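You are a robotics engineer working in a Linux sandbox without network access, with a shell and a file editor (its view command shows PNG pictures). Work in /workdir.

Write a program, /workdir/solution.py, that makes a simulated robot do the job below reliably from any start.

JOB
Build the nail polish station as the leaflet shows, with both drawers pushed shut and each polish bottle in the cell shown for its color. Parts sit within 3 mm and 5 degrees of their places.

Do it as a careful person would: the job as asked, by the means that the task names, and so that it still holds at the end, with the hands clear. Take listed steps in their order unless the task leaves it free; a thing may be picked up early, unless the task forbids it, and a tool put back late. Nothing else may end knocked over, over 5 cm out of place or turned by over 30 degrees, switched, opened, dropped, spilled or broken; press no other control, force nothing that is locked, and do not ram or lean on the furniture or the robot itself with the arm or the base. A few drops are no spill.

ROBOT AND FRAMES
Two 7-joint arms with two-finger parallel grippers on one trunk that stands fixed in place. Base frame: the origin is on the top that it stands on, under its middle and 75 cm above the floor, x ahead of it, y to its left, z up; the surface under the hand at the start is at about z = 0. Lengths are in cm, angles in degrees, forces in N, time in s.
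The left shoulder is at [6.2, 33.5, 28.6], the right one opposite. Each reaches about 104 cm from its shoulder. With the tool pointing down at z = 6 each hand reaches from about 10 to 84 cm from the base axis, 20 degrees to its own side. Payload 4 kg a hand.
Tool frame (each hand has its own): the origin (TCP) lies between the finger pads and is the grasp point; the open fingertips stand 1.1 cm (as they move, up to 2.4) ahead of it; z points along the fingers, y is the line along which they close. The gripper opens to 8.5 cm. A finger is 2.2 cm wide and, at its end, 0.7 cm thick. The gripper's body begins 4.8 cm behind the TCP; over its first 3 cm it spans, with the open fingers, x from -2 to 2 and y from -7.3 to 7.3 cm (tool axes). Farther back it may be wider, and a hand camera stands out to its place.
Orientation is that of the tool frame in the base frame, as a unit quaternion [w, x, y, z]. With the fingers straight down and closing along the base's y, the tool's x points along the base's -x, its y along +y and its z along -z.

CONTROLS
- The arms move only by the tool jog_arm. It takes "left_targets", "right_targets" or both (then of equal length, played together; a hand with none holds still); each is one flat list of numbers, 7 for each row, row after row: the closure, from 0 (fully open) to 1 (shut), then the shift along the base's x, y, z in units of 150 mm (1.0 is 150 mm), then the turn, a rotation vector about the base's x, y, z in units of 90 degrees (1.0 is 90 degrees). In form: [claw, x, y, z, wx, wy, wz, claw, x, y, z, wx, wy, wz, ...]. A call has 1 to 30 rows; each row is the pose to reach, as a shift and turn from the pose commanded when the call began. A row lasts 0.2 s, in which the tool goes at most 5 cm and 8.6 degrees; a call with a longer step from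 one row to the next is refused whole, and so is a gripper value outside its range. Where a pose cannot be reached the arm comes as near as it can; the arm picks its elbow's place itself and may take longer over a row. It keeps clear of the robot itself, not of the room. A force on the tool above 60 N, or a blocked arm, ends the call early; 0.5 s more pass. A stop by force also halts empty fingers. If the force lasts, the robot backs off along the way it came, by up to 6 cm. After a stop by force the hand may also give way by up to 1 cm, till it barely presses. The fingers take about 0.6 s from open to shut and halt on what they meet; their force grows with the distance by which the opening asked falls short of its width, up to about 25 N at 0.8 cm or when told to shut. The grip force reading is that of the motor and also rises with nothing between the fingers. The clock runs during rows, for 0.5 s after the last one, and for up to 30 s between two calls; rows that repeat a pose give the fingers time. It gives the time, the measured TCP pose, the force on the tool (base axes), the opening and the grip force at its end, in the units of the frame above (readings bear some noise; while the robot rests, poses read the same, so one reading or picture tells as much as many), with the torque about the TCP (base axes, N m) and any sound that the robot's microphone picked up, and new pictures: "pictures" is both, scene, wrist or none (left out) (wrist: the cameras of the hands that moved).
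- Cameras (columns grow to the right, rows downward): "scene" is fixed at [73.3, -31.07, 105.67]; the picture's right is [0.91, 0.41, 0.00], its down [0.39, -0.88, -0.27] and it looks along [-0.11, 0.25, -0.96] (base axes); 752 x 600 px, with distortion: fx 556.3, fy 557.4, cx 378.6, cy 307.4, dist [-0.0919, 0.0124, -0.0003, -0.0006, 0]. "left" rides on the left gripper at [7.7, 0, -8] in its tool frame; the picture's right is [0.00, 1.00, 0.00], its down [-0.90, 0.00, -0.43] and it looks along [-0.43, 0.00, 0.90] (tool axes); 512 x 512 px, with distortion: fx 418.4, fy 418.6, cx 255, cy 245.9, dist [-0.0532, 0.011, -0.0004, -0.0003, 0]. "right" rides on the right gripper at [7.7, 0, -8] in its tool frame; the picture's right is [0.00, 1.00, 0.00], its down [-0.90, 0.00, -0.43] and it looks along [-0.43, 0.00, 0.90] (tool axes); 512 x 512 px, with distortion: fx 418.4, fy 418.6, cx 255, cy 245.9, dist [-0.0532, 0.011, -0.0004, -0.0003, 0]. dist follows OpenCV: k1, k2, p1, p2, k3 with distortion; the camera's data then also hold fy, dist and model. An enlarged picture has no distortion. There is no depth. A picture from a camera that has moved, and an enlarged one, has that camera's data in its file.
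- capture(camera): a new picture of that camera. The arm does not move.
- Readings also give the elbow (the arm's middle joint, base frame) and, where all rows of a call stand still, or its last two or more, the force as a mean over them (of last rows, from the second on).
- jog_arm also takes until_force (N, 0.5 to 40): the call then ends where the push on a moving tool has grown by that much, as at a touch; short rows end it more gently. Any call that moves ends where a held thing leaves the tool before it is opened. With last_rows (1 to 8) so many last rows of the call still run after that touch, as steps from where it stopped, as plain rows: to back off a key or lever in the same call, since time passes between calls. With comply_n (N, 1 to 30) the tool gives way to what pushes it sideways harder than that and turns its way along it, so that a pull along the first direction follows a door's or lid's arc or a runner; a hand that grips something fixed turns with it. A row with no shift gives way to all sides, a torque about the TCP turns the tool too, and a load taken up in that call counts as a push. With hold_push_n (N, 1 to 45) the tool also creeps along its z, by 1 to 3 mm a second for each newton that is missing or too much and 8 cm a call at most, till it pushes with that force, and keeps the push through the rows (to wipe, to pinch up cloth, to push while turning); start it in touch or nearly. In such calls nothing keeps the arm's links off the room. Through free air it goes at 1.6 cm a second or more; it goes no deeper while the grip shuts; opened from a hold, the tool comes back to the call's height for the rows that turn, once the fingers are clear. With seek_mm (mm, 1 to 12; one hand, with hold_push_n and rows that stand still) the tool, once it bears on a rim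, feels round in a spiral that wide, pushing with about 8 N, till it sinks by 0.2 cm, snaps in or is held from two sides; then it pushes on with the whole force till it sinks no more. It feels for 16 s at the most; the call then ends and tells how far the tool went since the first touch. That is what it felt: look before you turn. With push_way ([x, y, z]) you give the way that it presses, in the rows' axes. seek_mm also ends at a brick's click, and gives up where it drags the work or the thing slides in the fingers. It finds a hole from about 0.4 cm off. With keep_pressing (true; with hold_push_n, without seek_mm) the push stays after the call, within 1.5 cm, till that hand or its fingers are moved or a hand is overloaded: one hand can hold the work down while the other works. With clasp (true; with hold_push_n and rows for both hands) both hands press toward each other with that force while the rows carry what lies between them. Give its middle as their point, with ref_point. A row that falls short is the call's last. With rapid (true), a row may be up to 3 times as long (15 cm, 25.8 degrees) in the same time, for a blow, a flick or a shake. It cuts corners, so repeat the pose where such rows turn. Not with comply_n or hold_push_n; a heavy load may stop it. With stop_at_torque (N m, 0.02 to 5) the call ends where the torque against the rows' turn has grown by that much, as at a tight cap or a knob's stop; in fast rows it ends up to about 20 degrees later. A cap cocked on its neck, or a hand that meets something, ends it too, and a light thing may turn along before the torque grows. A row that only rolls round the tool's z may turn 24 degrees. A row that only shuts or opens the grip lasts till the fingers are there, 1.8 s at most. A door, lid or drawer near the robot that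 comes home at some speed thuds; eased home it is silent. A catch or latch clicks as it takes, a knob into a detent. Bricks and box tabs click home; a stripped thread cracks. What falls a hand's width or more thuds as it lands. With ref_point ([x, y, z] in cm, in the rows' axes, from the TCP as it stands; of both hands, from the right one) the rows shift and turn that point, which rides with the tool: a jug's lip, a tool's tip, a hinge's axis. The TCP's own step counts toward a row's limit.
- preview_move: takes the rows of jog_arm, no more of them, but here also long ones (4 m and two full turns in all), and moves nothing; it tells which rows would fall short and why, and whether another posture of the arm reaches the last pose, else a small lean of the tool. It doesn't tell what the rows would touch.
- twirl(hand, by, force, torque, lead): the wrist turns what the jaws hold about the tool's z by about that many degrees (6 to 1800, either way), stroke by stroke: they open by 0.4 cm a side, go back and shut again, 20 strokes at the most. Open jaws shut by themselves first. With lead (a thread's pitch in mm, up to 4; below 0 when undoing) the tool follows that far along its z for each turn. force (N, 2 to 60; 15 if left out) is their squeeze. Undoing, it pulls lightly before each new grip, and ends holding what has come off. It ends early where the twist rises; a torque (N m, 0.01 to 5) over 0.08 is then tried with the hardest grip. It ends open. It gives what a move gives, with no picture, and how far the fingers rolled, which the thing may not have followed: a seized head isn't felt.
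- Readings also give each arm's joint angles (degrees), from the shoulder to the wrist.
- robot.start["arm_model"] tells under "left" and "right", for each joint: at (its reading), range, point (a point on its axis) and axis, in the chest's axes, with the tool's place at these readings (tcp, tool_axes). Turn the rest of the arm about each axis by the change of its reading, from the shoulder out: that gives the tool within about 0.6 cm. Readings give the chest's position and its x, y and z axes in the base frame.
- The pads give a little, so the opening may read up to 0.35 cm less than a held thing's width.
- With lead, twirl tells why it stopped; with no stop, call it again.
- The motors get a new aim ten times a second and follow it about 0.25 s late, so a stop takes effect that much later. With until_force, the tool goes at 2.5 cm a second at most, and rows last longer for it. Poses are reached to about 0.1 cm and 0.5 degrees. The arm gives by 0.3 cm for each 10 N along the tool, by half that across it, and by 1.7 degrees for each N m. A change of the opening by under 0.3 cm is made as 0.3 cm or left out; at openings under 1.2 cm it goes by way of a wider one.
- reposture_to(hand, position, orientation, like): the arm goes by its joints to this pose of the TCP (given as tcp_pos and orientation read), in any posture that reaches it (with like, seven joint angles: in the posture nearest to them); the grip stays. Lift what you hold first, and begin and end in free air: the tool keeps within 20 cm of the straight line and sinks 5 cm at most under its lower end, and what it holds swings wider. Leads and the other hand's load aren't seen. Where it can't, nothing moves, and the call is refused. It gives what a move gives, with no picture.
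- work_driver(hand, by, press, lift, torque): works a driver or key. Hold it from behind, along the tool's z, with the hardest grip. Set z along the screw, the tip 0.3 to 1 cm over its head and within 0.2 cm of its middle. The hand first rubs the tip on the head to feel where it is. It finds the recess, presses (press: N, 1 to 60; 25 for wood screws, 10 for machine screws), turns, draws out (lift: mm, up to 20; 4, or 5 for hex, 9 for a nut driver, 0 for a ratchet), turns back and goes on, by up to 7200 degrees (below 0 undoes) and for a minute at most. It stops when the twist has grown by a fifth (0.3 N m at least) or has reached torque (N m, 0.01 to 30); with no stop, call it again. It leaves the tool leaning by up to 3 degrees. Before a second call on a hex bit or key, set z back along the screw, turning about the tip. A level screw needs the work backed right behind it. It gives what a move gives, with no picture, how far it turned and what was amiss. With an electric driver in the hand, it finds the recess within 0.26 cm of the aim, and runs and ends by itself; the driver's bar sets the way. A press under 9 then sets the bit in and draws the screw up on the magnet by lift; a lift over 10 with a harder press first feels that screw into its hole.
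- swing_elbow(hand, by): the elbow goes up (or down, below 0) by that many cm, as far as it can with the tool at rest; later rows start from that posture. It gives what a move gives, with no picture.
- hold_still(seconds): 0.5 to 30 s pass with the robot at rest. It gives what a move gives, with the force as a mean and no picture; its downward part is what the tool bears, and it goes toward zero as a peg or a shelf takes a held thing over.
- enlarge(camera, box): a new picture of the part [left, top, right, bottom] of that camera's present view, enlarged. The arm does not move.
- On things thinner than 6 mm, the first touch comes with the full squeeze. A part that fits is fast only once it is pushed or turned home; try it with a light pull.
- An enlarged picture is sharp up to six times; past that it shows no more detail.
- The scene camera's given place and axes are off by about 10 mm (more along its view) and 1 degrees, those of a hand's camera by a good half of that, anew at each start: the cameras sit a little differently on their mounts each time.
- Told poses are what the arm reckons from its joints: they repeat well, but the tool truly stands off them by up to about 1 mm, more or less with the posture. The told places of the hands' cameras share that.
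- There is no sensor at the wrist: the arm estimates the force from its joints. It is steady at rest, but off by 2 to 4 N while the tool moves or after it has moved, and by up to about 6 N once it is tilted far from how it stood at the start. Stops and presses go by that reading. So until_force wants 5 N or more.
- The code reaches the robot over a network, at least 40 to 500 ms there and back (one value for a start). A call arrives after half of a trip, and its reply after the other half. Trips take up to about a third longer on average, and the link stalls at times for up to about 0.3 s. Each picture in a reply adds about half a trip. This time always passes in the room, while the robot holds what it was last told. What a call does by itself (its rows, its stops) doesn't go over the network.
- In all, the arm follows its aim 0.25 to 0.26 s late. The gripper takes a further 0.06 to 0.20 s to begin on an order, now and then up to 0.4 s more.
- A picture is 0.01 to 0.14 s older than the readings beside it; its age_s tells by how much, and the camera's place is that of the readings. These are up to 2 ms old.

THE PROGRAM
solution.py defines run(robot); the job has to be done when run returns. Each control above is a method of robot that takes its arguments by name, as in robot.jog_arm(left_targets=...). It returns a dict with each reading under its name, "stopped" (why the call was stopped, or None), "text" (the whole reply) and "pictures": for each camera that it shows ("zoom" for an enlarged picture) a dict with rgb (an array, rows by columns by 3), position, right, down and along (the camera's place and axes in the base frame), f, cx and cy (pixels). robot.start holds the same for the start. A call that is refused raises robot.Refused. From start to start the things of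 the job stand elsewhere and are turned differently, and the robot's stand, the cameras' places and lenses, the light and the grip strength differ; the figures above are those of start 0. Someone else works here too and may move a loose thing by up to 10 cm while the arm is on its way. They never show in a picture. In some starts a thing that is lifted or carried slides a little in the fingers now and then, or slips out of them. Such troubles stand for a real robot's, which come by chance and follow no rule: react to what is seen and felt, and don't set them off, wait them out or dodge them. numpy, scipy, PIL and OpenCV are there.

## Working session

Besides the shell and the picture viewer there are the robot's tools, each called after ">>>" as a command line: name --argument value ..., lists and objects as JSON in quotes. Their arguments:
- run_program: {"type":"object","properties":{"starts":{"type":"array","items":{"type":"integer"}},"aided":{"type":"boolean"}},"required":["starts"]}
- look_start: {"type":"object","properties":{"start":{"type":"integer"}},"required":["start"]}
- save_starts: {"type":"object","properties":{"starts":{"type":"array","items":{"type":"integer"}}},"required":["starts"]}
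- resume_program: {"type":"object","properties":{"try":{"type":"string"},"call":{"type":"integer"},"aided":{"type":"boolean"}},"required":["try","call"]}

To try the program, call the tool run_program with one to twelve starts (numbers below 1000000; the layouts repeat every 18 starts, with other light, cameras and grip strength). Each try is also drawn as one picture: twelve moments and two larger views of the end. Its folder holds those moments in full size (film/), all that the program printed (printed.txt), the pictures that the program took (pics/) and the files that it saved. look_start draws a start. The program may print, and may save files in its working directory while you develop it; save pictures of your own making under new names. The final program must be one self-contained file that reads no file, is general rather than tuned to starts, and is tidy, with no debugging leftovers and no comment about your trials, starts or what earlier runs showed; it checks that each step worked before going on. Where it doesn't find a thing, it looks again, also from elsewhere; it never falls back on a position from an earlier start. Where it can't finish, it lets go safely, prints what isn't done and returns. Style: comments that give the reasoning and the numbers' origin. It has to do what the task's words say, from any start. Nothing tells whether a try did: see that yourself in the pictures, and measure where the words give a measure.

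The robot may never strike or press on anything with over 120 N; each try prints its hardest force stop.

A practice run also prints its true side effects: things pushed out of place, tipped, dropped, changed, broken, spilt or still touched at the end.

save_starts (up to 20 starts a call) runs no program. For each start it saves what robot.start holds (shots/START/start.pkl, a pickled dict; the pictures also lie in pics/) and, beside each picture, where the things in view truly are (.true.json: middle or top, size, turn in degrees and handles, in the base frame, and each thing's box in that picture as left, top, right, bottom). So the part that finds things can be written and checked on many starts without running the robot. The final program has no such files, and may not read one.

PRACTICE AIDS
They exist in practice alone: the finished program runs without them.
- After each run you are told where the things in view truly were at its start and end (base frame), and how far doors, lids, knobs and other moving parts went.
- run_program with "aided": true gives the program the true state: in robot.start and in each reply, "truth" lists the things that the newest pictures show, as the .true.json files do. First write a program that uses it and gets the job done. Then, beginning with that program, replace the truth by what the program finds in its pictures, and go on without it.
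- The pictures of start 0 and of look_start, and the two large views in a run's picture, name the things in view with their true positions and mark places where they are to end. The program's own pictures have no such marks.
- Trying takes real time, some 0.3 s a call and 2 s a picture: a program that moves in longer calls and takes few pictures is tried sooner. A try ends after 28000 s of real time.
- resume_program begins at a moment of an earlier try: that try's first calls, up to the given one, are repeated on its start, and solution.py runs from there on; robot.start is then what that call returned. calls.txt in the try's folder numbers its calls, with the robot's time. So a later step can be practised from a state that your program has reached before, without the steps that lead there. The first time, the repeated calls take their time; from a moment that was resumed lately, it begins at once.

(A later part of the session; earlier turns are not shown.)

```bash
cd /workdir && cat src/h_survey.py
```

```text
# --------------------------------------------------------------------------
# What is where on the table.
# --------------------------------------------------------------------------

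FLAT = (1, 1, 0.1, 0.3, 0.3, 3)     # spreads of a pose that is roughly known and lies flat
LOOSE = (1, 1, 0.6, 4, 4, 4)        # of one that may also lean on the edge of the mat
FALLEN = (0.3, 0.3, 0.3, 0.7, 0.7, 0.7)     # of a loose plate, whose lean a single view can't tell
STANDING, LYING = (0.5, 0.5, 0.1, 1, 1, 0.1), (0.15, 0.5, 0.5, 10, 2, 0.1)      # of a bottle


class Surveyor(Looker):
    """Finds the things, and finds them again when they have moved."""

    surveyed = False

    def survey(self):
        """Find everything, and how each camera really sits."""
        self.things = list(self.trunk)
        for hand in self.hands:     # nothing on the table is known yet: go over all of it
            hand.line(raised(hand.tool, max(40 - hand.tool[2, 3], 0)))
        self.clear_view()
        view = self.picture()
        self.scene_cast = view.cast = colour_cast(view)
        self.find_leaflet(view)
        self.base = self.add('base', BASE)
        self.locate(self.base)
        for hand in self.hands:
            self.calibrate(hand)
            self.park(hand)

        # The base, now well known, places the scene camera; rack and mat give its tilt and scale.
        view = self.picture()
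        self.find_rack(view)
        seen = Thing('base', BASE, self.base.pose)
        search([view], seen, moves(x=(4, 0.25), y=(4, 0.25), rz=(3, 1.5)), 0.25)
        correction = self.base.pose @ inverse(seen.pose)
        self.scene_mount.pose = inverse(view.told) @ correction @ view.pose
        views = [view] + [self.close_up(None, thing.corners) for thing in (self.base, self.rack)]
        for each in views:
            each.mount = self.scene_mount
        for thing in (self.rack, self.mat, self.leaflet):
            thing.believe(correction @ thing.pose, (2, 2, 0.05, 0.1, 0.1, 3))
        fit([(each, thing) for each in views for thing in (self.base, self.rack, self.mat)],
            [self.scene_mount, self.rack, self.mat], self.things, (1, 0.6, 0.4, 0.25, 0.15, 0.1))
        self.fit_leaflet(view)
        self.find_basket(view)
        self.tray = self.add('tray', TRAY)
        self.drawers = [self.add('drawer', DRAWER) for _ in range(2)]
        self.bottles = {colour: self.add(f'{colour} bottle', BOTTLE) for colour in COLOURS}
        for thing in self.loose():
            self.find_in(view, None, thing) or self.locate(thing)
        self.surveyed = True

    def add(self, name, shape, pose=NOWHERE):
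        self.things.append(Thing(name, shape, pose))
        return self.things[-1]

    def loose(self):
        return [thing for thing in self.standing() if thing.shape in (TRAY, DRAWER, BOTTLE) and not thing.holder]

    def floor_at(self, x, y, margin=0.0):
        """The height of what a thing at that place stands on."""
        heights = [thing.shape.size[2] for thing in self.things if thing.shape in (RACK, MAT, BASE)
                   and box_distance((x, y, 0.5), thing.pose, thing.shape.boxes) < margin]
        return max(heights, default=0.0)

    def lies_open(self, thing):
        """Whether a thing is a plate that has fallen over, and not so that its foot is caught in a slot of the rack."""
        x, y, _ = min(thing.corners, key=lambda corner: corner[2])
        return thing.shape in PLATES and lean_of(thing.pose) > (70 if self.floor_at(x, y) == RACK.size[2] else 30)

    def clear_view(self):
        for hand in self.hands:
            self.park(hand)

    def calibrate(self, hand):
        """Find how the camera sits on its mount, from its own fingers and from the base seen from four sides."""
        hand.set_gap(FULL_GAP)
        for _ in range(3):
            centre, views = apply(self.base.pose, (0, 0, BASE_TOP)), []
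            heading = np.degrees(np.arctan2(*(centre - hand.chain.shoulder)[1::-1]))
            # From one elevation alone, a twist of the camera would look like a turn of the base.
            for side, elevation in ((50, 45), (130, 90), (230, 90), (310, 45)):
                poses = (camera_on(centre, heading + side + aside, elevation + steeper, 30)
                         for steeper in (0, 15) for aside in (0, 25, -25))
                if self.go_and_see(hand, poses):
                    views.append(hand.picture())
            if self.fit_mount(hand, views):
                hand.cast = np.median([colour_cast(view) for view in views], axis=0)
                return
            self.locate(self.base)
        raise Trouble(f'the {hand.name} camera gets no clear view of the base')

    def fit_mount(self, hand, views):
        """Fit the base in each view alone, then find the one mount and base that explain them all."""
        base, start, shown = self.base, levelled(self.base.pose, 0), {}
        for view in views:
            view.mount = hand.mount
            seen = Thing('base', BASE, start, (2, 2, 2, 2, 2, 3))
            search([view], seen, moves(x=(4.5, 0.3), y=(4.5, 0.3), z=(2, 0.5), rz=(4, 2)), 0.4)
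            fit([(view, seen)], [seen], reaches=(0.4, 0.4, 0.25, 0.15, 0.08))
            TRACE('seen', seen, [], support(view, seen)[0])  # DEV
            if support(view, seen)[0] > 0.75:
                shown[view] = view.project(seen.corners)
        if len(shown) < 3:
            return False

        def misses(change):
            base.pose, hand.mount.pose = start @ from_vector(change[:6]), from_vector(change[6:])
            pixels = [view.project(base.corners) - corners for view, corners in shown.items()]
            return np.r_[np.ravel(pixels) / 3, change / np.r_[FLAT, hand.mount.spread]]

        misses(least_squares(misses, np.zeros(12)).x)
        base.believe(levelled(base.pose, 0), FLAT)
        # The base alone leaves the fingers up to 4 mm off, enough to strain a part in its slot.
        pairs, offsets = [], []
        for view in shown:
            pads = Thing('pads', OPEN_PADS, view.told @ inverse(CAMERA))
            seen = Thing('pads', OPEN_PADS, pads.pose)
            search([view], seen, moves(x=(0.6, 0.06), y=(0.6, 0.06), z=(0.6, 0.1)), 0.06)
            pairs += [(view, base), (view, pads)]
            offsets.append((inverse(seen.pose) @ pads.pose)[:3, 3])
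        hand.mount.pose = inverse(CAMERA) @ shift(*np.median(offsets, axis=0)) @ CAMERA @ hand.mount.pose
        fit(pairs, [base, hand.mount], reaches=(0.4, 0.3, 0.25, 0.15, 0.08, 0.06))
        TRACE('calibrate', base, views, to_vector(hand.mount.pose), to_vector(base.pose), [support(*pair)[0] for pair in pairs])  # DEV
        return np.mean([support(view, thing, within=0.2)[0] for view, thing in pairs]) > 0.8

    def find_leaflet(self, view):
        """The leaflet is the largest patch of print. Its edges are too faint to find it by, but tell its turn."""
        grey = view.smooth.mean(axis=2)
        paper = cv2.morphologyEx(grey, cv2.MORPH_CLOSE, np.ones((7, 7)))
        ink = np.float32((grey < 0.85 * paper) & (paper > np.percentile(grey, 70)))
        per_cm = view.focal[0] / np.linalg.norm(view.pose[:3, 3] - (40, 0, 12))
        dense = np.minimum(cv2.GaussianBlur(ink, (0, 0), 2 * per_cm), 0.05)     # the bold title is to count no more
        dense = cv2.GaussianBlur(dense, (0, 0), 9 * per_cm, borderType=cv2.BORDER_CONSTANT)
        centre, tried = view.on_plane(np.array(cv2.minMaxLoc(dense)[3]), 14.0), []
        self.leaflet = self.add('leaflet', LEAFLET)
        for yaw in range(0, 360, 12):
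            self.leaflet.pose = shift(*centre[:2]) @ turn('z', yaw) @ shift(0, -9, 0)
            search([view], self.leaflet, moves(x=(12, 0.8), y=(9, 0.6), rz=(6, 3)), 0.8)
            share = self.fit_leaflet(view)
            outline = cv2.convexHull(view.project(apply(self.leaflet.pose, LEAFLET.points)).astype(np.int32))
            printed = np.sum(ink * cv2.fillConvexPoly(np.zeros_like(ink), outline, 1))
            tried.append((printed * share, self.leaflet.pose))
        self.leaflet.pose = max(tried, key=lambda entry: entry[0])[1]

    def fit_leaflet(self, view):
        """Fit the leaflet, and return the share of its edges that show. Its free height takes up the camera's error."""
        self.leaflet.believe(levelled(self.leaflet.pose, 0), (2, 2, 1.5, 0.3, 0.3, 3))
        fit([(view, self.leaflet)], [self.leaflet], reaches=(1.5, 1, 0.6, 0.4))
        share, _ = support(view, self.leaflet, within=0.3)
        self.leaflet.pose = levelled(self.leaflet.pose, 0)
        return share

    def find_rack(self, view):
        """Rack and mat are dark slabs of about one size. The rack is the one with the flat parts."""
        self.rack = self.add('rack', RACK)
        self.plates = [self.add(name, shape) for name, shape, _ in RACKED]
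        for plate, (_, _, seat) in zip(self.plates, RACKED):
            plate.sit_in(self.rack, seat)
        slabs, tried = sweep(view, MAT, [0.8], 0.7, 0.2, count=24), []
        for pose in slabs[:8]:      # each slab is listed in up to four turns
            self.rack.believe(levelled(pose, 0), FLAT)
            search([view], self.rack, moves(x=(1.5, 0.25), y=(2, 0.25), rz=(3, 1)), 0.25, self.things)
            fit([(view, self.rack)], [self.rack], self.things)
            tried.append((support(view, self.rack, self.things)[0], self.rack.pose))
        share, self.rack.pose = max(tried, key=lambda entry: entry[0])
        TRACE('rack', self.rack, [view], [entry[0] for entry in tried])  # DEV
        mats = [pose for pose in slabs if apart(pose, self.rack.pose)[0] > 20]
        if share < 0.55 or not mats:
            raise Trouble('the rack with the flat parts and the mat are not to be seen')
        # The table's edge against the dark floor looks like a slab's too. The mat has the rack's colour.
        logs = np.log(view.smooth + 4)
        logs -= np.median(logs[cover(view, [self.rack])], axis=0)
        slate = (np.abs(logs.mean(axis=2)) < 0.4) & (np.ptp(logs, axis=2) < 0.15)

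        def likeness(pose):
            inside = cover(view, [Thing('mat', MAT, pose)])
            beside = (cv2.dilate(np.uint8(inside), np.ones((21, 21))) > 0) & ~inside
            return slate[inside].sum() - slate[beside].sum()

        alike = np.array([likeness(pose) for pose in mats])
        self.mat = self.add('mat', MAT, levelled(mats[np.argmax(alike >= 0.6 * alike.max())], 0))
        fit([(view, self.mat)], [self.mat], reaches=(1, 0.6, 0.4))

    def find_basket(self, view):
        """The basket is white like much else, but the towel in it is the one large orange patch."""
        _, _, sizes, centres = cv2.connectedComponentsWithStats(np.uint8(coloured(view, 'orange')))
        if len(sizes) > 1 and sizes[1:, cv2.CC_STAT_AREA].max() > 1200:     # about 40 square cm
            x, y, _ = view.on_plane(centres[1 + sizes[1:, cv2.CC_STAT_AREA].argmax()], 5.0)
            self.add('basket', BASKET, shift(x, y) @ turn('z', yaw_of(self.rack.pose)))

    def locate(self, thing):
        """Find a thing wherever it is: by the scene camera, else by the hands' from all over the table."""
        if thing.holder:
            return self.locate(thing.holder)
        self.clear_view()
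        if not thing.lost:
            if thing.shape in (BASE, RACK, TRAY, DRAWER) and self.settle(
                    [self.close_up(None, box_about(thing.middle, thing.radius + 2))], thing, 1.5):
                return
            thing.lose()
        if self.find_in(self.picture(), None, thing):
            return
        spots = [np.array((x, y, 0.0)) for x in (25, 50, 75) for y in (-45, -15, 15, 45)]
        for spot in sorted(spots, key=lambda spot: np.linalg.norm(spot - thing.last[:3, 3])):
            hand = self.hands[int(spot[1] < 0)]
            if self.go_and_see(hand, self.viewpoints(hand, spot[None], (60, 80), (45,))):
                if self.find_in(self.picture(hand), hand, thing):
                    return
            self.park(hand)
        raise Trouble(f'the {thing.name} is nowhere to be seen')

    def find_in(self, view, hand, thing):
        """Look for the thing all over a view that the camera still has. Returns whether it is there."""
        if thing.shape is BOTTLE:
            found = self.find_bottle(view, thing) and self.find_bottle(self.close_up(hand, box_about(thing.middle, 6)), thing)
        elif thing.shape in PLATES:
            found = any(self.find_plate(spot, thing) for spot in self.strange_spots(view, hand, thing))
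        else:
            found = self.find_upright(view, hand, thing)
        if not found:
            thing.pose = NOWHERE
        return found

    def find_upright(self, view, hand, thing):
        # Once the tray is on the base, it is the tray that shows from above.
        roof = next((rider for rider in thing.riders if rider.shape is TRAY), thing)
        lift = roof.seat[2, 3] if roof.holder else 0.0 if thing.shape in (BASE, RACK) else 0.5
        top = roof.shape.size[2]
        for pose in sweep(view, roof.shape, [top], 0.3, lift):
            roof.pose = pose
            if thing.riders and apart(thing.pose, thing.last)[1] > 90:      # nudged, perhaps, but not turned round
                roof.pose = pose @ turn('z', 180)
            # One like it, or anything else that is known to be there, rules the place out.
            if all(box_distance(apply(pose, (0, 0, top / 2)), other.pose, other.shape.boxes) > 0
                   and apart(pose, other.pose)[0] > 5 for other in self.standing(thing)
                   if other.shape not in (MAT, RACK, BOTTLE, *PLATES) and not other.holder):
                close = self.close_up(hand, box_about(thing.middle, thing.radius))
                if self.settle([close], thing, 1.0):
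                    if thing.shape is DRAWER:   # its rim is the same both ways round; its knob tells the front
                        thing.pose = max(thing.pose, thing.pose @ turn('z', 180), key=functools.partial(brass, close))
                    return True
        return False

    def strange_spots(self, view, hand, plate):
        """Where a view shows something that may be the lost plate, the nearest to its last place first."""
        per_cm = view.focal[0] / view.pose[2, 3]
        patches = cv2.blur(np.maximum(strange(view, self.standing(plate)), 0), (int(3 * per_cm),) * 2)
        # On edge it hardly shows from above. But it stays on edge only if it fell no way at all.
        last = np.r_[plate.last[:2, 3], 2.0]
        spots = [] if hand else [(10.0, last)]
        for _ in range(3):
            _, peak, _, pixel = cv2.minMaxLoc(patches)
            cv2.circle(patches, pixel, int(plate.radius * per_cm), 0, -1)
            spot = view.on_plane(np.array(pixel), 2.0)
            if peak > 0.3 and self.within_table(spot) > -15:
                spots.append((np.linalg.norm(spot - last), spot))
        return [spot for _, spot in sorted(spots, key=lambda entry: entry[0])]

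    def find_plate(self, spot, plate):
        """Look at a spot from three sides for a plate that lies, leans or stands there."""
        plate.pose, views, room = NOWHERE, [], box_about(spot + UP, plate.radius)
        hand = self.hands[int(spot[1] < 0)]
        self.clear_view()
        scene = self.close_up(None, box_about(spot, plate.radius + 3))
        for _ in range(2):
            def merit(eye):
                return min(np.linalg.norm(unit(eye - spot) - unit(view.pose[:3, 3] - spot)) for view in [scene] + views)
            if self.go_and_see(hand, self.viewpoints(hand, room * (1, 1, 0) + 2 * UP, (55, 70), (22 + plate.radius,),
                                                     [self.body(self.other(hand))], merit)):
                views.append(self.picture(hand))
        return self.fit_plate(views + [scene], spot, plate)

    def fit_plate(self, views, spot, plate):
        others, mounts = self.standing(plate), [view.mount.pose for view in views]
        plate.pose = levelled(plate.last, self.floor_at(*plate.last[:2, 3]))
        search(views, plate, moves(x=(2, 0.25), y=(2, 0.125), z=(0.8, 0.8), rz=(20, 2)), 0.2, others)
        fallen = match_patches(views, [strange(view, others) for view in views], plate.shape, spot)
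        best = (0.0, NOWHERE)
        for guess in (plate.pose, fallen, fallen @ upturned(plate.shape)):
            for view, mount in zip(views, mounts):
                view.mount.pose = mount
            plate.believe(guess, (1, 1, 1, 8, 5, 5))
            track(views, plate, [(moves(x=(0.6, 0.15), y=(0.6, 0.15), z=(0.6, 0.15), rx=(8, 4)), 0.15)], others)
            shares = [share for share, count in (support(view, plate, others, 0.08) for view in views) if count > 30]
            TRACE('plate', plate, views, to_vector(plate.pose), shares)  # DEV
            # It mustn't be one of its kind that is known already.
            if len(shares) > 1 and min(shares) > 0.55 and all(
                    box_distance(plate.middle, other.pose, other.shape.boxes) > 0.1 for other in others
                    if other.shape in PLATES):
                # Only the notches tell top from bottom. Without any, the upper edge is the top.
                best = max(best, (np.mean(shares) + 0.02 * plate.pose[2, 2], plate.pose), key=lambda entry: entry[0])
        plate.pose = best[1]
        if self.lies_open(plate):       # from so far off, it may seem to lie up to 4 mm inside the ground
            plate.pose = raised(plate.pose, np.clip(max(self.floor_at(x, y) - z for x, y, z in plate.corners), 0, 0.4))
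        return best[0] > 0.7

    def find_bottle(self, view, bottle, within=None):
        """Find a bottle by its colour, if asked only near where it was. Returns whether it is there."""
        allowed = ~cover(view, [thing for thing in self.things if thing.shape in (LEAFLET, BASKET)])
        if within:
            allowed &= cover(view, [Thing('', Shape([[around(0, 2 * within)] * 3]), shift(*bottle.middle))])
        # Seen from aside, a standing bottle covers much the same patch as a lying one: the edges decide.
        best, others = (0.0, bottle.pose), self.standing(bottle)
        guesses = [(overlap, self.grounded(view, pose)) for overlap, pose
                   in spot_bottle(view, bottle.name.split()[0], self.floor_at, allowed) if overlap > 0.35]
        if within and guesses:
            guesses.append((max(overlap for overlap, _ in guesses), bottle.pose))
        for overlap, pose in guesses:
            if np.linalg.norm(pose[:2, 3] - (40, 0)) < 75:      # things beyond the table have colours too
                bottle.believe(pose, STANDING if lean_of(pose) < 45 else LYING)
                fit([(view, bottle)], [bottle], others, (0.5, 0.3, 0.2, 0.12, 0.08))
                score = overlap + support(view, bottle, others)[0]
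                TRACE('bottle', bottle, [], lean_of(pose), overlap, score - overlap)  # DEV
                best = max(best, (score, bottle.pose), key=lambda entry: entry[0])
        bottle.pose = best[1]
        return best[0] > 0

    def grounded(self, view, pose):
        """A bottle's pose, slid along the line of sight till it rests on what is there."""
        flask, height = apply(pose, (0, 0, 2)), 2.0 if lean_of(pose) < 45 else BOTTLE_RADIUS
        x, y, _ = view.on_plane(view.project(flask), height + 1)
        # One that stands beside a slab keeps its radius away from it: the line is drawn half way.
        return shift(*view.on_plane(view.project(flask), height + self.floor_at(x, y, BOTTLE_RADIUS / 2)) - flask) @ pose

    def settle(self, views, thing, within):
        """Fit a thing that rests within some cm of where it is thought. Returns whether it does."""
        others, before = self.standing(), thing.pose
        level = inverse(thing.pose) @ levelled(thing.pose, thing.pose[2, 3])
        search(views, thing, level @ moves(x=(within, 0.15), y=(within, 0.15), rz=(4, 2)) @ inverse(level), 0.2, others)
        if thing.shape in (BASE, RACK):     # their free height takes up the error in the camera's own
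            thing.believe(levelled(thing.pose, 0), (1, 1, 3, 0.3, 0.3, 3))
        else:
            thing.believe(thing.pose, FALLEN if thing.shape in PLATES else LOOSE)
        fit([(view, thing) for view in views], [thing], others, (0.4, 0.4, 0.25, 0.15, 0.08, 0.06))
        share, count = support(views[-1], thing, others, 0.1)
        TRACE('settle', thing, views, share, count)  # DEV
        if thing.shape in (BASE, RACK):
            thing.pose = levelled(thing.pose, 0)
        if share > 0.6 and count > 30:
            return True
        thing.pose = before
        return False
```

```bash
cd /workdir && cat src/i_plan.py
```

```text
# --------------------------------------------------------------------------
# Choosing a hand and a grip that work both where a thing is and where it has to go.
# --------------------------------------------------------------------------

class Grip:
    """A way to hold a thing, given by the pose of the shut fingertips in the thing's frame."""

    def __init__(self, tips, width, cost):
        self.tool = backed(tips, fingertip(width))
        self.width, self.cost = width, cost
        self.opening = min(width + 1.6, FULL_GAP)       # 8 mm a side: several times the cameras' error


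def wall_grips(spots, width, tilts):
    """Grips from above on a wall along the x of each (pose, cost) spot, with the camera to either side.

    Flat pads leave one freedom, the tilt along the wall. It lends reach and gets around tall things.
    """
    return [Grip(pose @ turn('y', tilt) @ turn('z', flip) @ DOWN, width, cost + abs(tilt) / 30)
            for pose, cost in spots for tilt in tilts for flip in (0, 180)]


def plate_grips(shape, places, bite):
    _, thickness, height = shape.size
    return wall_grips([(shift(x, 0, height - bite), abs(x) / 5) for x in places], thickness, range(-36, 37, 12))


GRIPS = {
    SHORT_PANEL: plate_grips(SHORT_PANEL, (0, -2, 2), 2.4),
    LONG_PANEL: plate_grips(LONG_PANEL, (0, -2.6, 2.6, -5, 5), 2.4),
    # The dividers are held between their crossings, where the fingers have a cell to go into.
    # In the rack the long one stands so near the mirror that only its ends can be got at.
    LONG_DIVIDER: plate_grips(LONG_DIVIDER, (-2.1, 2.1, -5.6, 5.6, -6.3, 6.3, -7.0, 7.0, -7.7, 7.7), 1.1),
    SHORT_DIVIDER: plate_grips(SHORT_DIVIDER, (-2.1, 2.1), 1.7),
    MIRROR: plate_grips(MIRROR, (0, -2.5, 2.5), 2.6),
    TRAY: (wall_grips([(shift(0, 4.425, 1.7), 0)], 2.85, range(-24, 25, 12))
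           + wall_grips([(shift(0, -5.425, 1.7), 1.5)], 0.85, range(-24, 25, 12))),
    # Near its front, a drawer can be slid in half way before the hand comes up against the tray.
    DRAWER: (wall_grips([(shift(x, -2.9, 1.5) @ turn('z', 90), 0) for x in (-3.8, 3.8)], 0.4, range(-24, 25, 12))
             + wall_grips([(shift(x, -4.8, 1.5), 1.0) for x in (-2.2, 2.2)], 0.4, range(-24, 25, 12))),
    # A bottle is held by its cap. The steep tilts take a lying one so that it can be stood up.
    BOTTLE: ([Grip(shift(0, 0, 4.9) @ turn('y', tilt) @ DOWN, 1.45, abs(tilt) / 30) for tilt in (0, -15, 15)]
             + [Grip(shift(0, 0, 5.7) @ turn('y', tilt) @ DOWN @ shift(0, 0, 0.75), 1.45, abs(tilt) / 30)
                for tilt in (-30, 30, -40, 40, -50, 50, -60, 60)]
             + [Grip(shift(0, 0, 5.7) @ turn('y', tilt) @ DOWN @ shift(0, 0, 0.5), 1.45, 3.5) for tilt in (-75, 75, -90, 90)]
             + [Grip(shift(0, 0, 2.0) @ turn('y', tilt) @ DOWN @ shift(0, 0, 0.7), 3.4, 3.0)
                for tilt in (-90, 90, -110, 110, -130, 130)]
             # End to end, for one that lies along something tall.
             + [Grip(shift(0, 0, 3.6) @ turn('y', 90) @ turn('z', flip) @ DOWN @ shift(0, 0, 0.7), 7.2, 4.0)
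                for flip in (-90, 90)]),
}


def pinches(plate):
    """Grips from above on the two long edges of a plate that has fallen over: square to its face, or upright."""
    length, up, grips = plate.shape.size[0], plate.pose[2, :3], []
    upright = np.degrees(np.arctan2(-up[1], up[2]))
    square = 90 * np.sign(upright)
    for roll in np.linspace(square, upright, int(abs(upright - square) / 12) + 1):
        frame = shift(*plate.shape.middle) @ turn('x', roll)
        corners = apply(inverse(plate.pose @ frame), plate.corners)
        width, depth = np.ptp(corners[:, 1]), corners[:, 2].min()
        for tilt in (0, -20, 20, -35, 35, -50, 50) if width < FULL_GAP - 1 else ():
            # A corner of the fingertips comes within 2 mm of its lowest edge; the rest is done by touch.
            height = depth + 0.2 + 1.1 * np.sin(np.radians(abs(tilt)))
            grips += wall_grips([(frame @ shift(x, 0, height), abs(x) / 5 + abs(tilt) / 20)
                                 for x in np.linspace(0.8 - length / 2, length / 2 - 0.8, 7)], width, (tilt,))
    return grips


HOVER = 9.0     # how far back along its fingers the hand stops to look, and how high it lifts
RETREAT = 7.0   # how far it draws back after letting go
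STAND_OFF = 14.0    # how far back a hand is clear of the other one at a handover
LANES = Shape([[(-10, 10), (-19.5, -6), (1.5, 10)]]).boxes      # in front of the base: the way in for the drawers
STATION = Shape([[around(0, 20), around(0, 13.7), (0, 10)], [around(0, 14.5), (-3.5, 2.5), (0, 14)]])    # with its bottles


def twins(shape, pose):
    """The poses that look just like the one given."""
    step = 15 if shape is BOTTLE else 360 if shape in (TRAY, DRAWER) else 180
    return np.array([pose @ turn('z', spin) for spin in range(0, 360, step)])


class Plan:
    """hand takes the thing, which lies at start, with grip; pick and place are the arm doing the two ends.

    way is the index of the way along which the thing goes, or for a handover the Meeting.
    """

    def __init__(self, hand, grip, start, way, pick, place, cost):
        self.hand, self.grip, self.start, self.way = hand, grip, start, way
        self.pick, self.place, self.cost = pick, place, cost


# Where the giving hand holds a thing out, and the grip that the other hand takes on that twin of it.
Meeting = collections.namedtuple('Meeting', 'tool twin grip')


def room_between(giver, taker, relative):
    """The least room between two hands with these grips, while one comes in and the other one leaves."""
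    points = apply(relative, hand_points(round(taker.opening, 1), 1.0)[0])
    points = np.concatenate([points, points - 4 * relative[:3, 2], points - 8 * relative[:3, 2], points + 4 * UP])
    return box_distance(points, np.eye(4), np.r_[finger_boxes(round(giver.opening, 1)), HAND_BOXES]).min()


class Planner(Surveyor):
    """Weighs the ways to move a thing by reach, by the tool's lean and by the room they leave."""

    def __init__(self, robot):
        super().__init__(robot)
        self.at_rest = {hand.name: Body(hand, hand.chain.solve(self.rest(hand))[0]) for hand in self.hands}
        self.failed = []    # (hand, tool pose) of the picks that came to nothing in the present step

    @staticmethod
    def postures(hand, tools):
        """Joint angles and costs for an array of short runs of tool poses; inf where out of reach."""
        runs = tools.reshape(-1, *tools.shape[-3:])
        joints, costs = np.zeros(runs.shape[:2] + (7,)), np.full(len(runs), np.inf)
        lean = np.degrees(np.arccos(np.clip(-runs[:, 0, 2, 2], -1, 1)))
        wrists = runs[:, 0, :3, 3] - hand.chain.wrist_back * runs[:, 0, :3, 2]
        worth = (lean < 63) & (np.linalg.norm(wrists - hand.chain.shoulder, axis=1) < 80)
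        if worth.any():
            solved, spare = hand.chain.solve(runs[worth])
            joints[worth] = solved.reshape(-1, runs.shape[1], 7)
            spare = spare.reshape(-1, runs.shape[1]).min(axis=1)
            smooth = np.ptp(joints[worth], axis=1).max(axis=1) < 60     # no joint wraps round on the way
            costs[worth] = np.where(smooth & (spare > SPARE), np.maximum(22 - spare, 0) / 12 + lean[worth] / 60, np.inf)
        return joints.reshape(*tools.shape[:-2], 7), costs.reshape(tools.shape[:-3])

    def roomiest(self, hand, tools, joints, costs, gap, things, limit):
        """Of the runs, the (cost, index, body) that is cheapest once lack of room is added to its cost."""
        best, other = (limit, None, None), self.at_rest[self.other(hand).name]
        for i in np.argsort(costs)[:40]:
            if costs[i] >= best[0]:
                break
            body = Body(hand, joints[i], tools[i], gap)
            room = body.from_things(things)
            cost = costs[i] + 5 * max(0.7 - room, 0)
            if room > 0.15 and cost < best[0] and body.from_body(other) > ARMS_APART:
                best = (cost, i, body)
        return best

    def best_run(self, tools, gap, things, extra=0.0):
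        """The hand that does one of the runs of tool poses best, that run's index, and the arm on it; or None."""
        best, limit = None, np.inf
        for hand in self.hands:
            joints, costs = self.postures(hand, tools)
            costs += extra + np.abs(joints[:, 0] - hand.joints).max(axis=1) / 200
            limit, index, body = self.roomiest(hand, tools, joints, costs, gap, things, limit)
            best = (hand, index, body) if body else best
        return best

    def picks(self, thing):
        """For each hand and grip: the least that the pick can cost, and its runs for the thing's twins."""
        options, grips = [], GRIPS[thing.shape] + (pinches(thing) if self.lies_open(thing) else [])
        for hand in self.hands:
            grasps = twins(thing.shape, thing.pose) @ np.array([grip.tool for grip in grips])[:, None]
            # A pinch goes right down to the table, so the check ends 3 mm short.
            tools = np.stack([raised(grasps, HOVER), raised(grasps, HOVER / 3), backed(grasps, HOVER),
                              backed(grasps, HOVER / 3), backed(grasps, 0.3)], axis=2)
            joints, costs = self.postures(hand, tools)
            costs += np.abs(joints[:, :, -1] - hand.joints).max(axis=2) / 600      # short swings save time
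            for _, tool in filter(lambda pick: pick[0] is hand, self.failed):
                relative = inverse(tool) @ grasps
                costs += 1.5 * ((np.linalg.norm(relative[..., :3, 3], axis=-1) < 3)
                                & (np.trace(relative, axis1=2, axis2=3) > 2 + 2 * np.cos(np.radians(25))))
            options += [(grip.cost + runs[2].min(), hand, grip, runs) for grip, *runs in zip(grips, tools, joints, costs)]
        return sorted(options, key=lambda option: option[0])

    def holds(self, thing, others):
        """Each pick that has room among the others: cost, hand, grip, the twin taken, its pose in the hand, the arm."""
        for _, hand, grip, runs in self.picks(thing):
            cost, start, pick = self.roomiest(hand, *runs, grip.opening, others, np.inf)
            if pick:
                yield grip.cost + cost, hand, grip, twins(thing.shape, thing.pose)[start], inverse(grip.tool), pick

    def placer(self, thing, ways, others):
        """A function that finds the best of the ways for a hand with a grip: its cost, its index, the arm on it."""
        outline = box_points(thing.shape.boxes, 0.8)
        loose = [other for other in others if other.shape not in (RACK, MAT) and not self.in_station(other)]
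        blocked = [np.inf if any(box_distance(apply(pose, outline), other.pose, other.shape.boxes).min() < 0.4
                                 for pose in way for other in loose
                                 if np.linalg.norm(other.middle - pose[:3, 3]) < other.radius + 2 * thing.radius)
                   else 0.0 for way in ways]

        def placing(hand, grip, in_hand, posture, limit=np.inf):
            tools = ways @ inverse(in_hand)
            tools = np.concatenate([backed(tools[:, -1:], RETREAT), backed(tools[:, -1:], RETREAT / 3), tools], axis=1)
            joints, costs = self.postures(hand, tools)
            costs += blocked + np.abs(joints[:, -1] - posture).max(axis=1) / 400
            return self.roomiest(hand, tools, joints, costs, grip.opening, others, limit)
        return placing

    def plan(self, thing, ways, without=()):
        """The best Plan to take the thing along one of the ways (rows of its poses), or None."""
        others = self.standing(thing, *without)
        placing = self.placer(thing, ways, others)
        if hand := self.hand_with(thing):
            cost, way, place = placing(hand, hand.grip, hand.in_hand, hand.joints)
            return place and Plan(hand, hand.grip, thing.pose, way, self.body(hand), place, cost)
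        best, limit = None, np.inf
        for least, hand, grip, runs in self.picks(thing):
            if least >= limit:
                break
            first, start, pick = self.roomiest(hand, *runs, grip.opening, others, limit - grip.cost)
            if pick:
                second, way, place = placing(hand, grip, inverse(grip.tool), runs[1][start, -1],
                                             limit - grip.cost - first)
                if place:
                    limit = grip.cost + first + second
                    best = Plan(hand, grip, twins(thing.shape, thing.pose)[start], way, pick, place, limit)
        return best

    def plan_handover(self, thing, ways, without=()):
        """The best Plan by which one hand takes the thing as it lies, and the other gets a grip for the ways."""
        others = self.standing(thing, *without)
        placing = self.placer(thing, ways, others)
        if hand := self.hand_with(thing):
            holds = [(0.0, hand, hand.grip, thing.pose, hand.in_hand, self.body(hand))]
        else:
            holds = list(self.holds(thing, others))
        pairs = []
        for taker in {self.other(hold[1]) for hold in holds}:
            for grip in GRIPS[thing.shape]:
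                cost, _, place = placing(taker, grip, inverse(grip.tool), taker.joints)
                pairs += [(hold[0] + grip.cost + cost, hold, grip, place) for hold in holds if place and hold[1] is not taker]
        spins = twins(thing.shape, np.eye(4))[::3 if thing.shape is BOTTLE else 1]
        for cost, (_, giver, first, start, in_hand, pick), grip, place in sorted(pairs, key=lambda pair: pair[0])[:400]:
            rooms = [room_between(first, grip, in_hand @ spin @ grip.tool) for spin in spins]
            for i in np.argsort(rooms)[::-1]:
                if rooms[i] > 1.0 and (tool := self.meeting_place(giver, in_hand @ spins[i] @ grip.tool, others)) is not None:
                    return Plan(giver, first, start, Meeting(tool, spins[i], grip), pick, place, cost)
        return None

    def meeting_place(self, giver, relative, others):
        """The giver's best pose for a handover in which the taker's tool is at relative to it, or None."""
        down, across = unit(UP + relative[:3, 2]), unit(UP - relative[:3, 2])
        # The two tools make a V over the middle of the table, each on its own arm's side.
        vee = make_pose(relative[:3, 3] / 2, np.stack([np.cross(across, -down), across, -down], axis=1))
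        places = shift(47, 0, 27) @ turn('z', 90 + 90 * giver.side) @ moves(x=(8, 8), rx=(15, 15), ry=(20, 20), rz=(60, 30))
        tools, costs, bodies = places @ inverse(vee), 0.0, []
        for hand, poses in ((giver, tools), (self.other(giver), tools @ relative)):
            runs = np.stack([poses, backed(poses, HOVER), backed(poses, STAND_OFF)], axis=1)
            joints, cost = self.postures(hand, runs)
            costs = costs + cost
            bodies.append((hand, joints, runs))
        for i in np.argsort(costs)[:5]:
            if np.isfinite(costs[i]) and all(Body(hand, joints[i], runs[i]).from_things(others, 1.5) > 2
                                             for hand, joints, runs in bodies):
                return tools[i]
        return None

    def free_spots(self, thing):
        """Roomy, flat places for the thing, spread over the table."""
        reach = np.linalg.norm(thing.corners[:, :2] - thing.middle[:2], axis=1).max()
        spots = np.array([(x, y, 0.5) for x in range(16, 80, 2) for y in range(-60, 60, 2)])
        rim = box_distance(spots, self.mat.pose, MAT.boxes * (1, 1, 100) - (0, 0, 40))
        spots = spots[[self.within_table(spot) > reach for spot in spots] & (np.abs(rim) > reach + 0.5)] + 2 * UP
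        room = np.min([box_distance(spots, other.pose, other.shape.boxes) for other in self.standing(thing, self.mat)], axis=0) - reach
        from_base = box_distance(spots, self.base.pose, BASE.boxes) - reach
        good = (room > 3) & (from_base > 6) & (box_distance(spots, self.base.pose, LANES) > reach + 2)
        if not good.any():      # a crowded table: the best that there is
            good = room > min(0.5, room.max(initial=-np.inf) - 1)
        chosen = []
        for i in np.argsort(from_base / 15 - np.minimum(room, 9)):
            if good[i] and all(np.linalg.norm(spots[i] - spot) > 6 for spot in chosen):
                chosen.append(spots[i])
        return [shift(x, y, self.floor_at(x, y)) for x, y, _ in chosen[:8]]

    def within_table(self, point):
        """How far a point is inside the outline of mat, rack and leaflet. All that is table."""
        corners = np.concatenate([thing.corners[:, :2] for thing in (self.mat, self.rack, self.leaflet)])
        return cv2.pointPolygonTest(cv2.convexHull(np.float32(corners)), (float(point[0]), float(point[1])), True)

    def in_station(self, thing):
        return thing is self.base or thing.holder is not None and self.in_station(thing.holder)
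```

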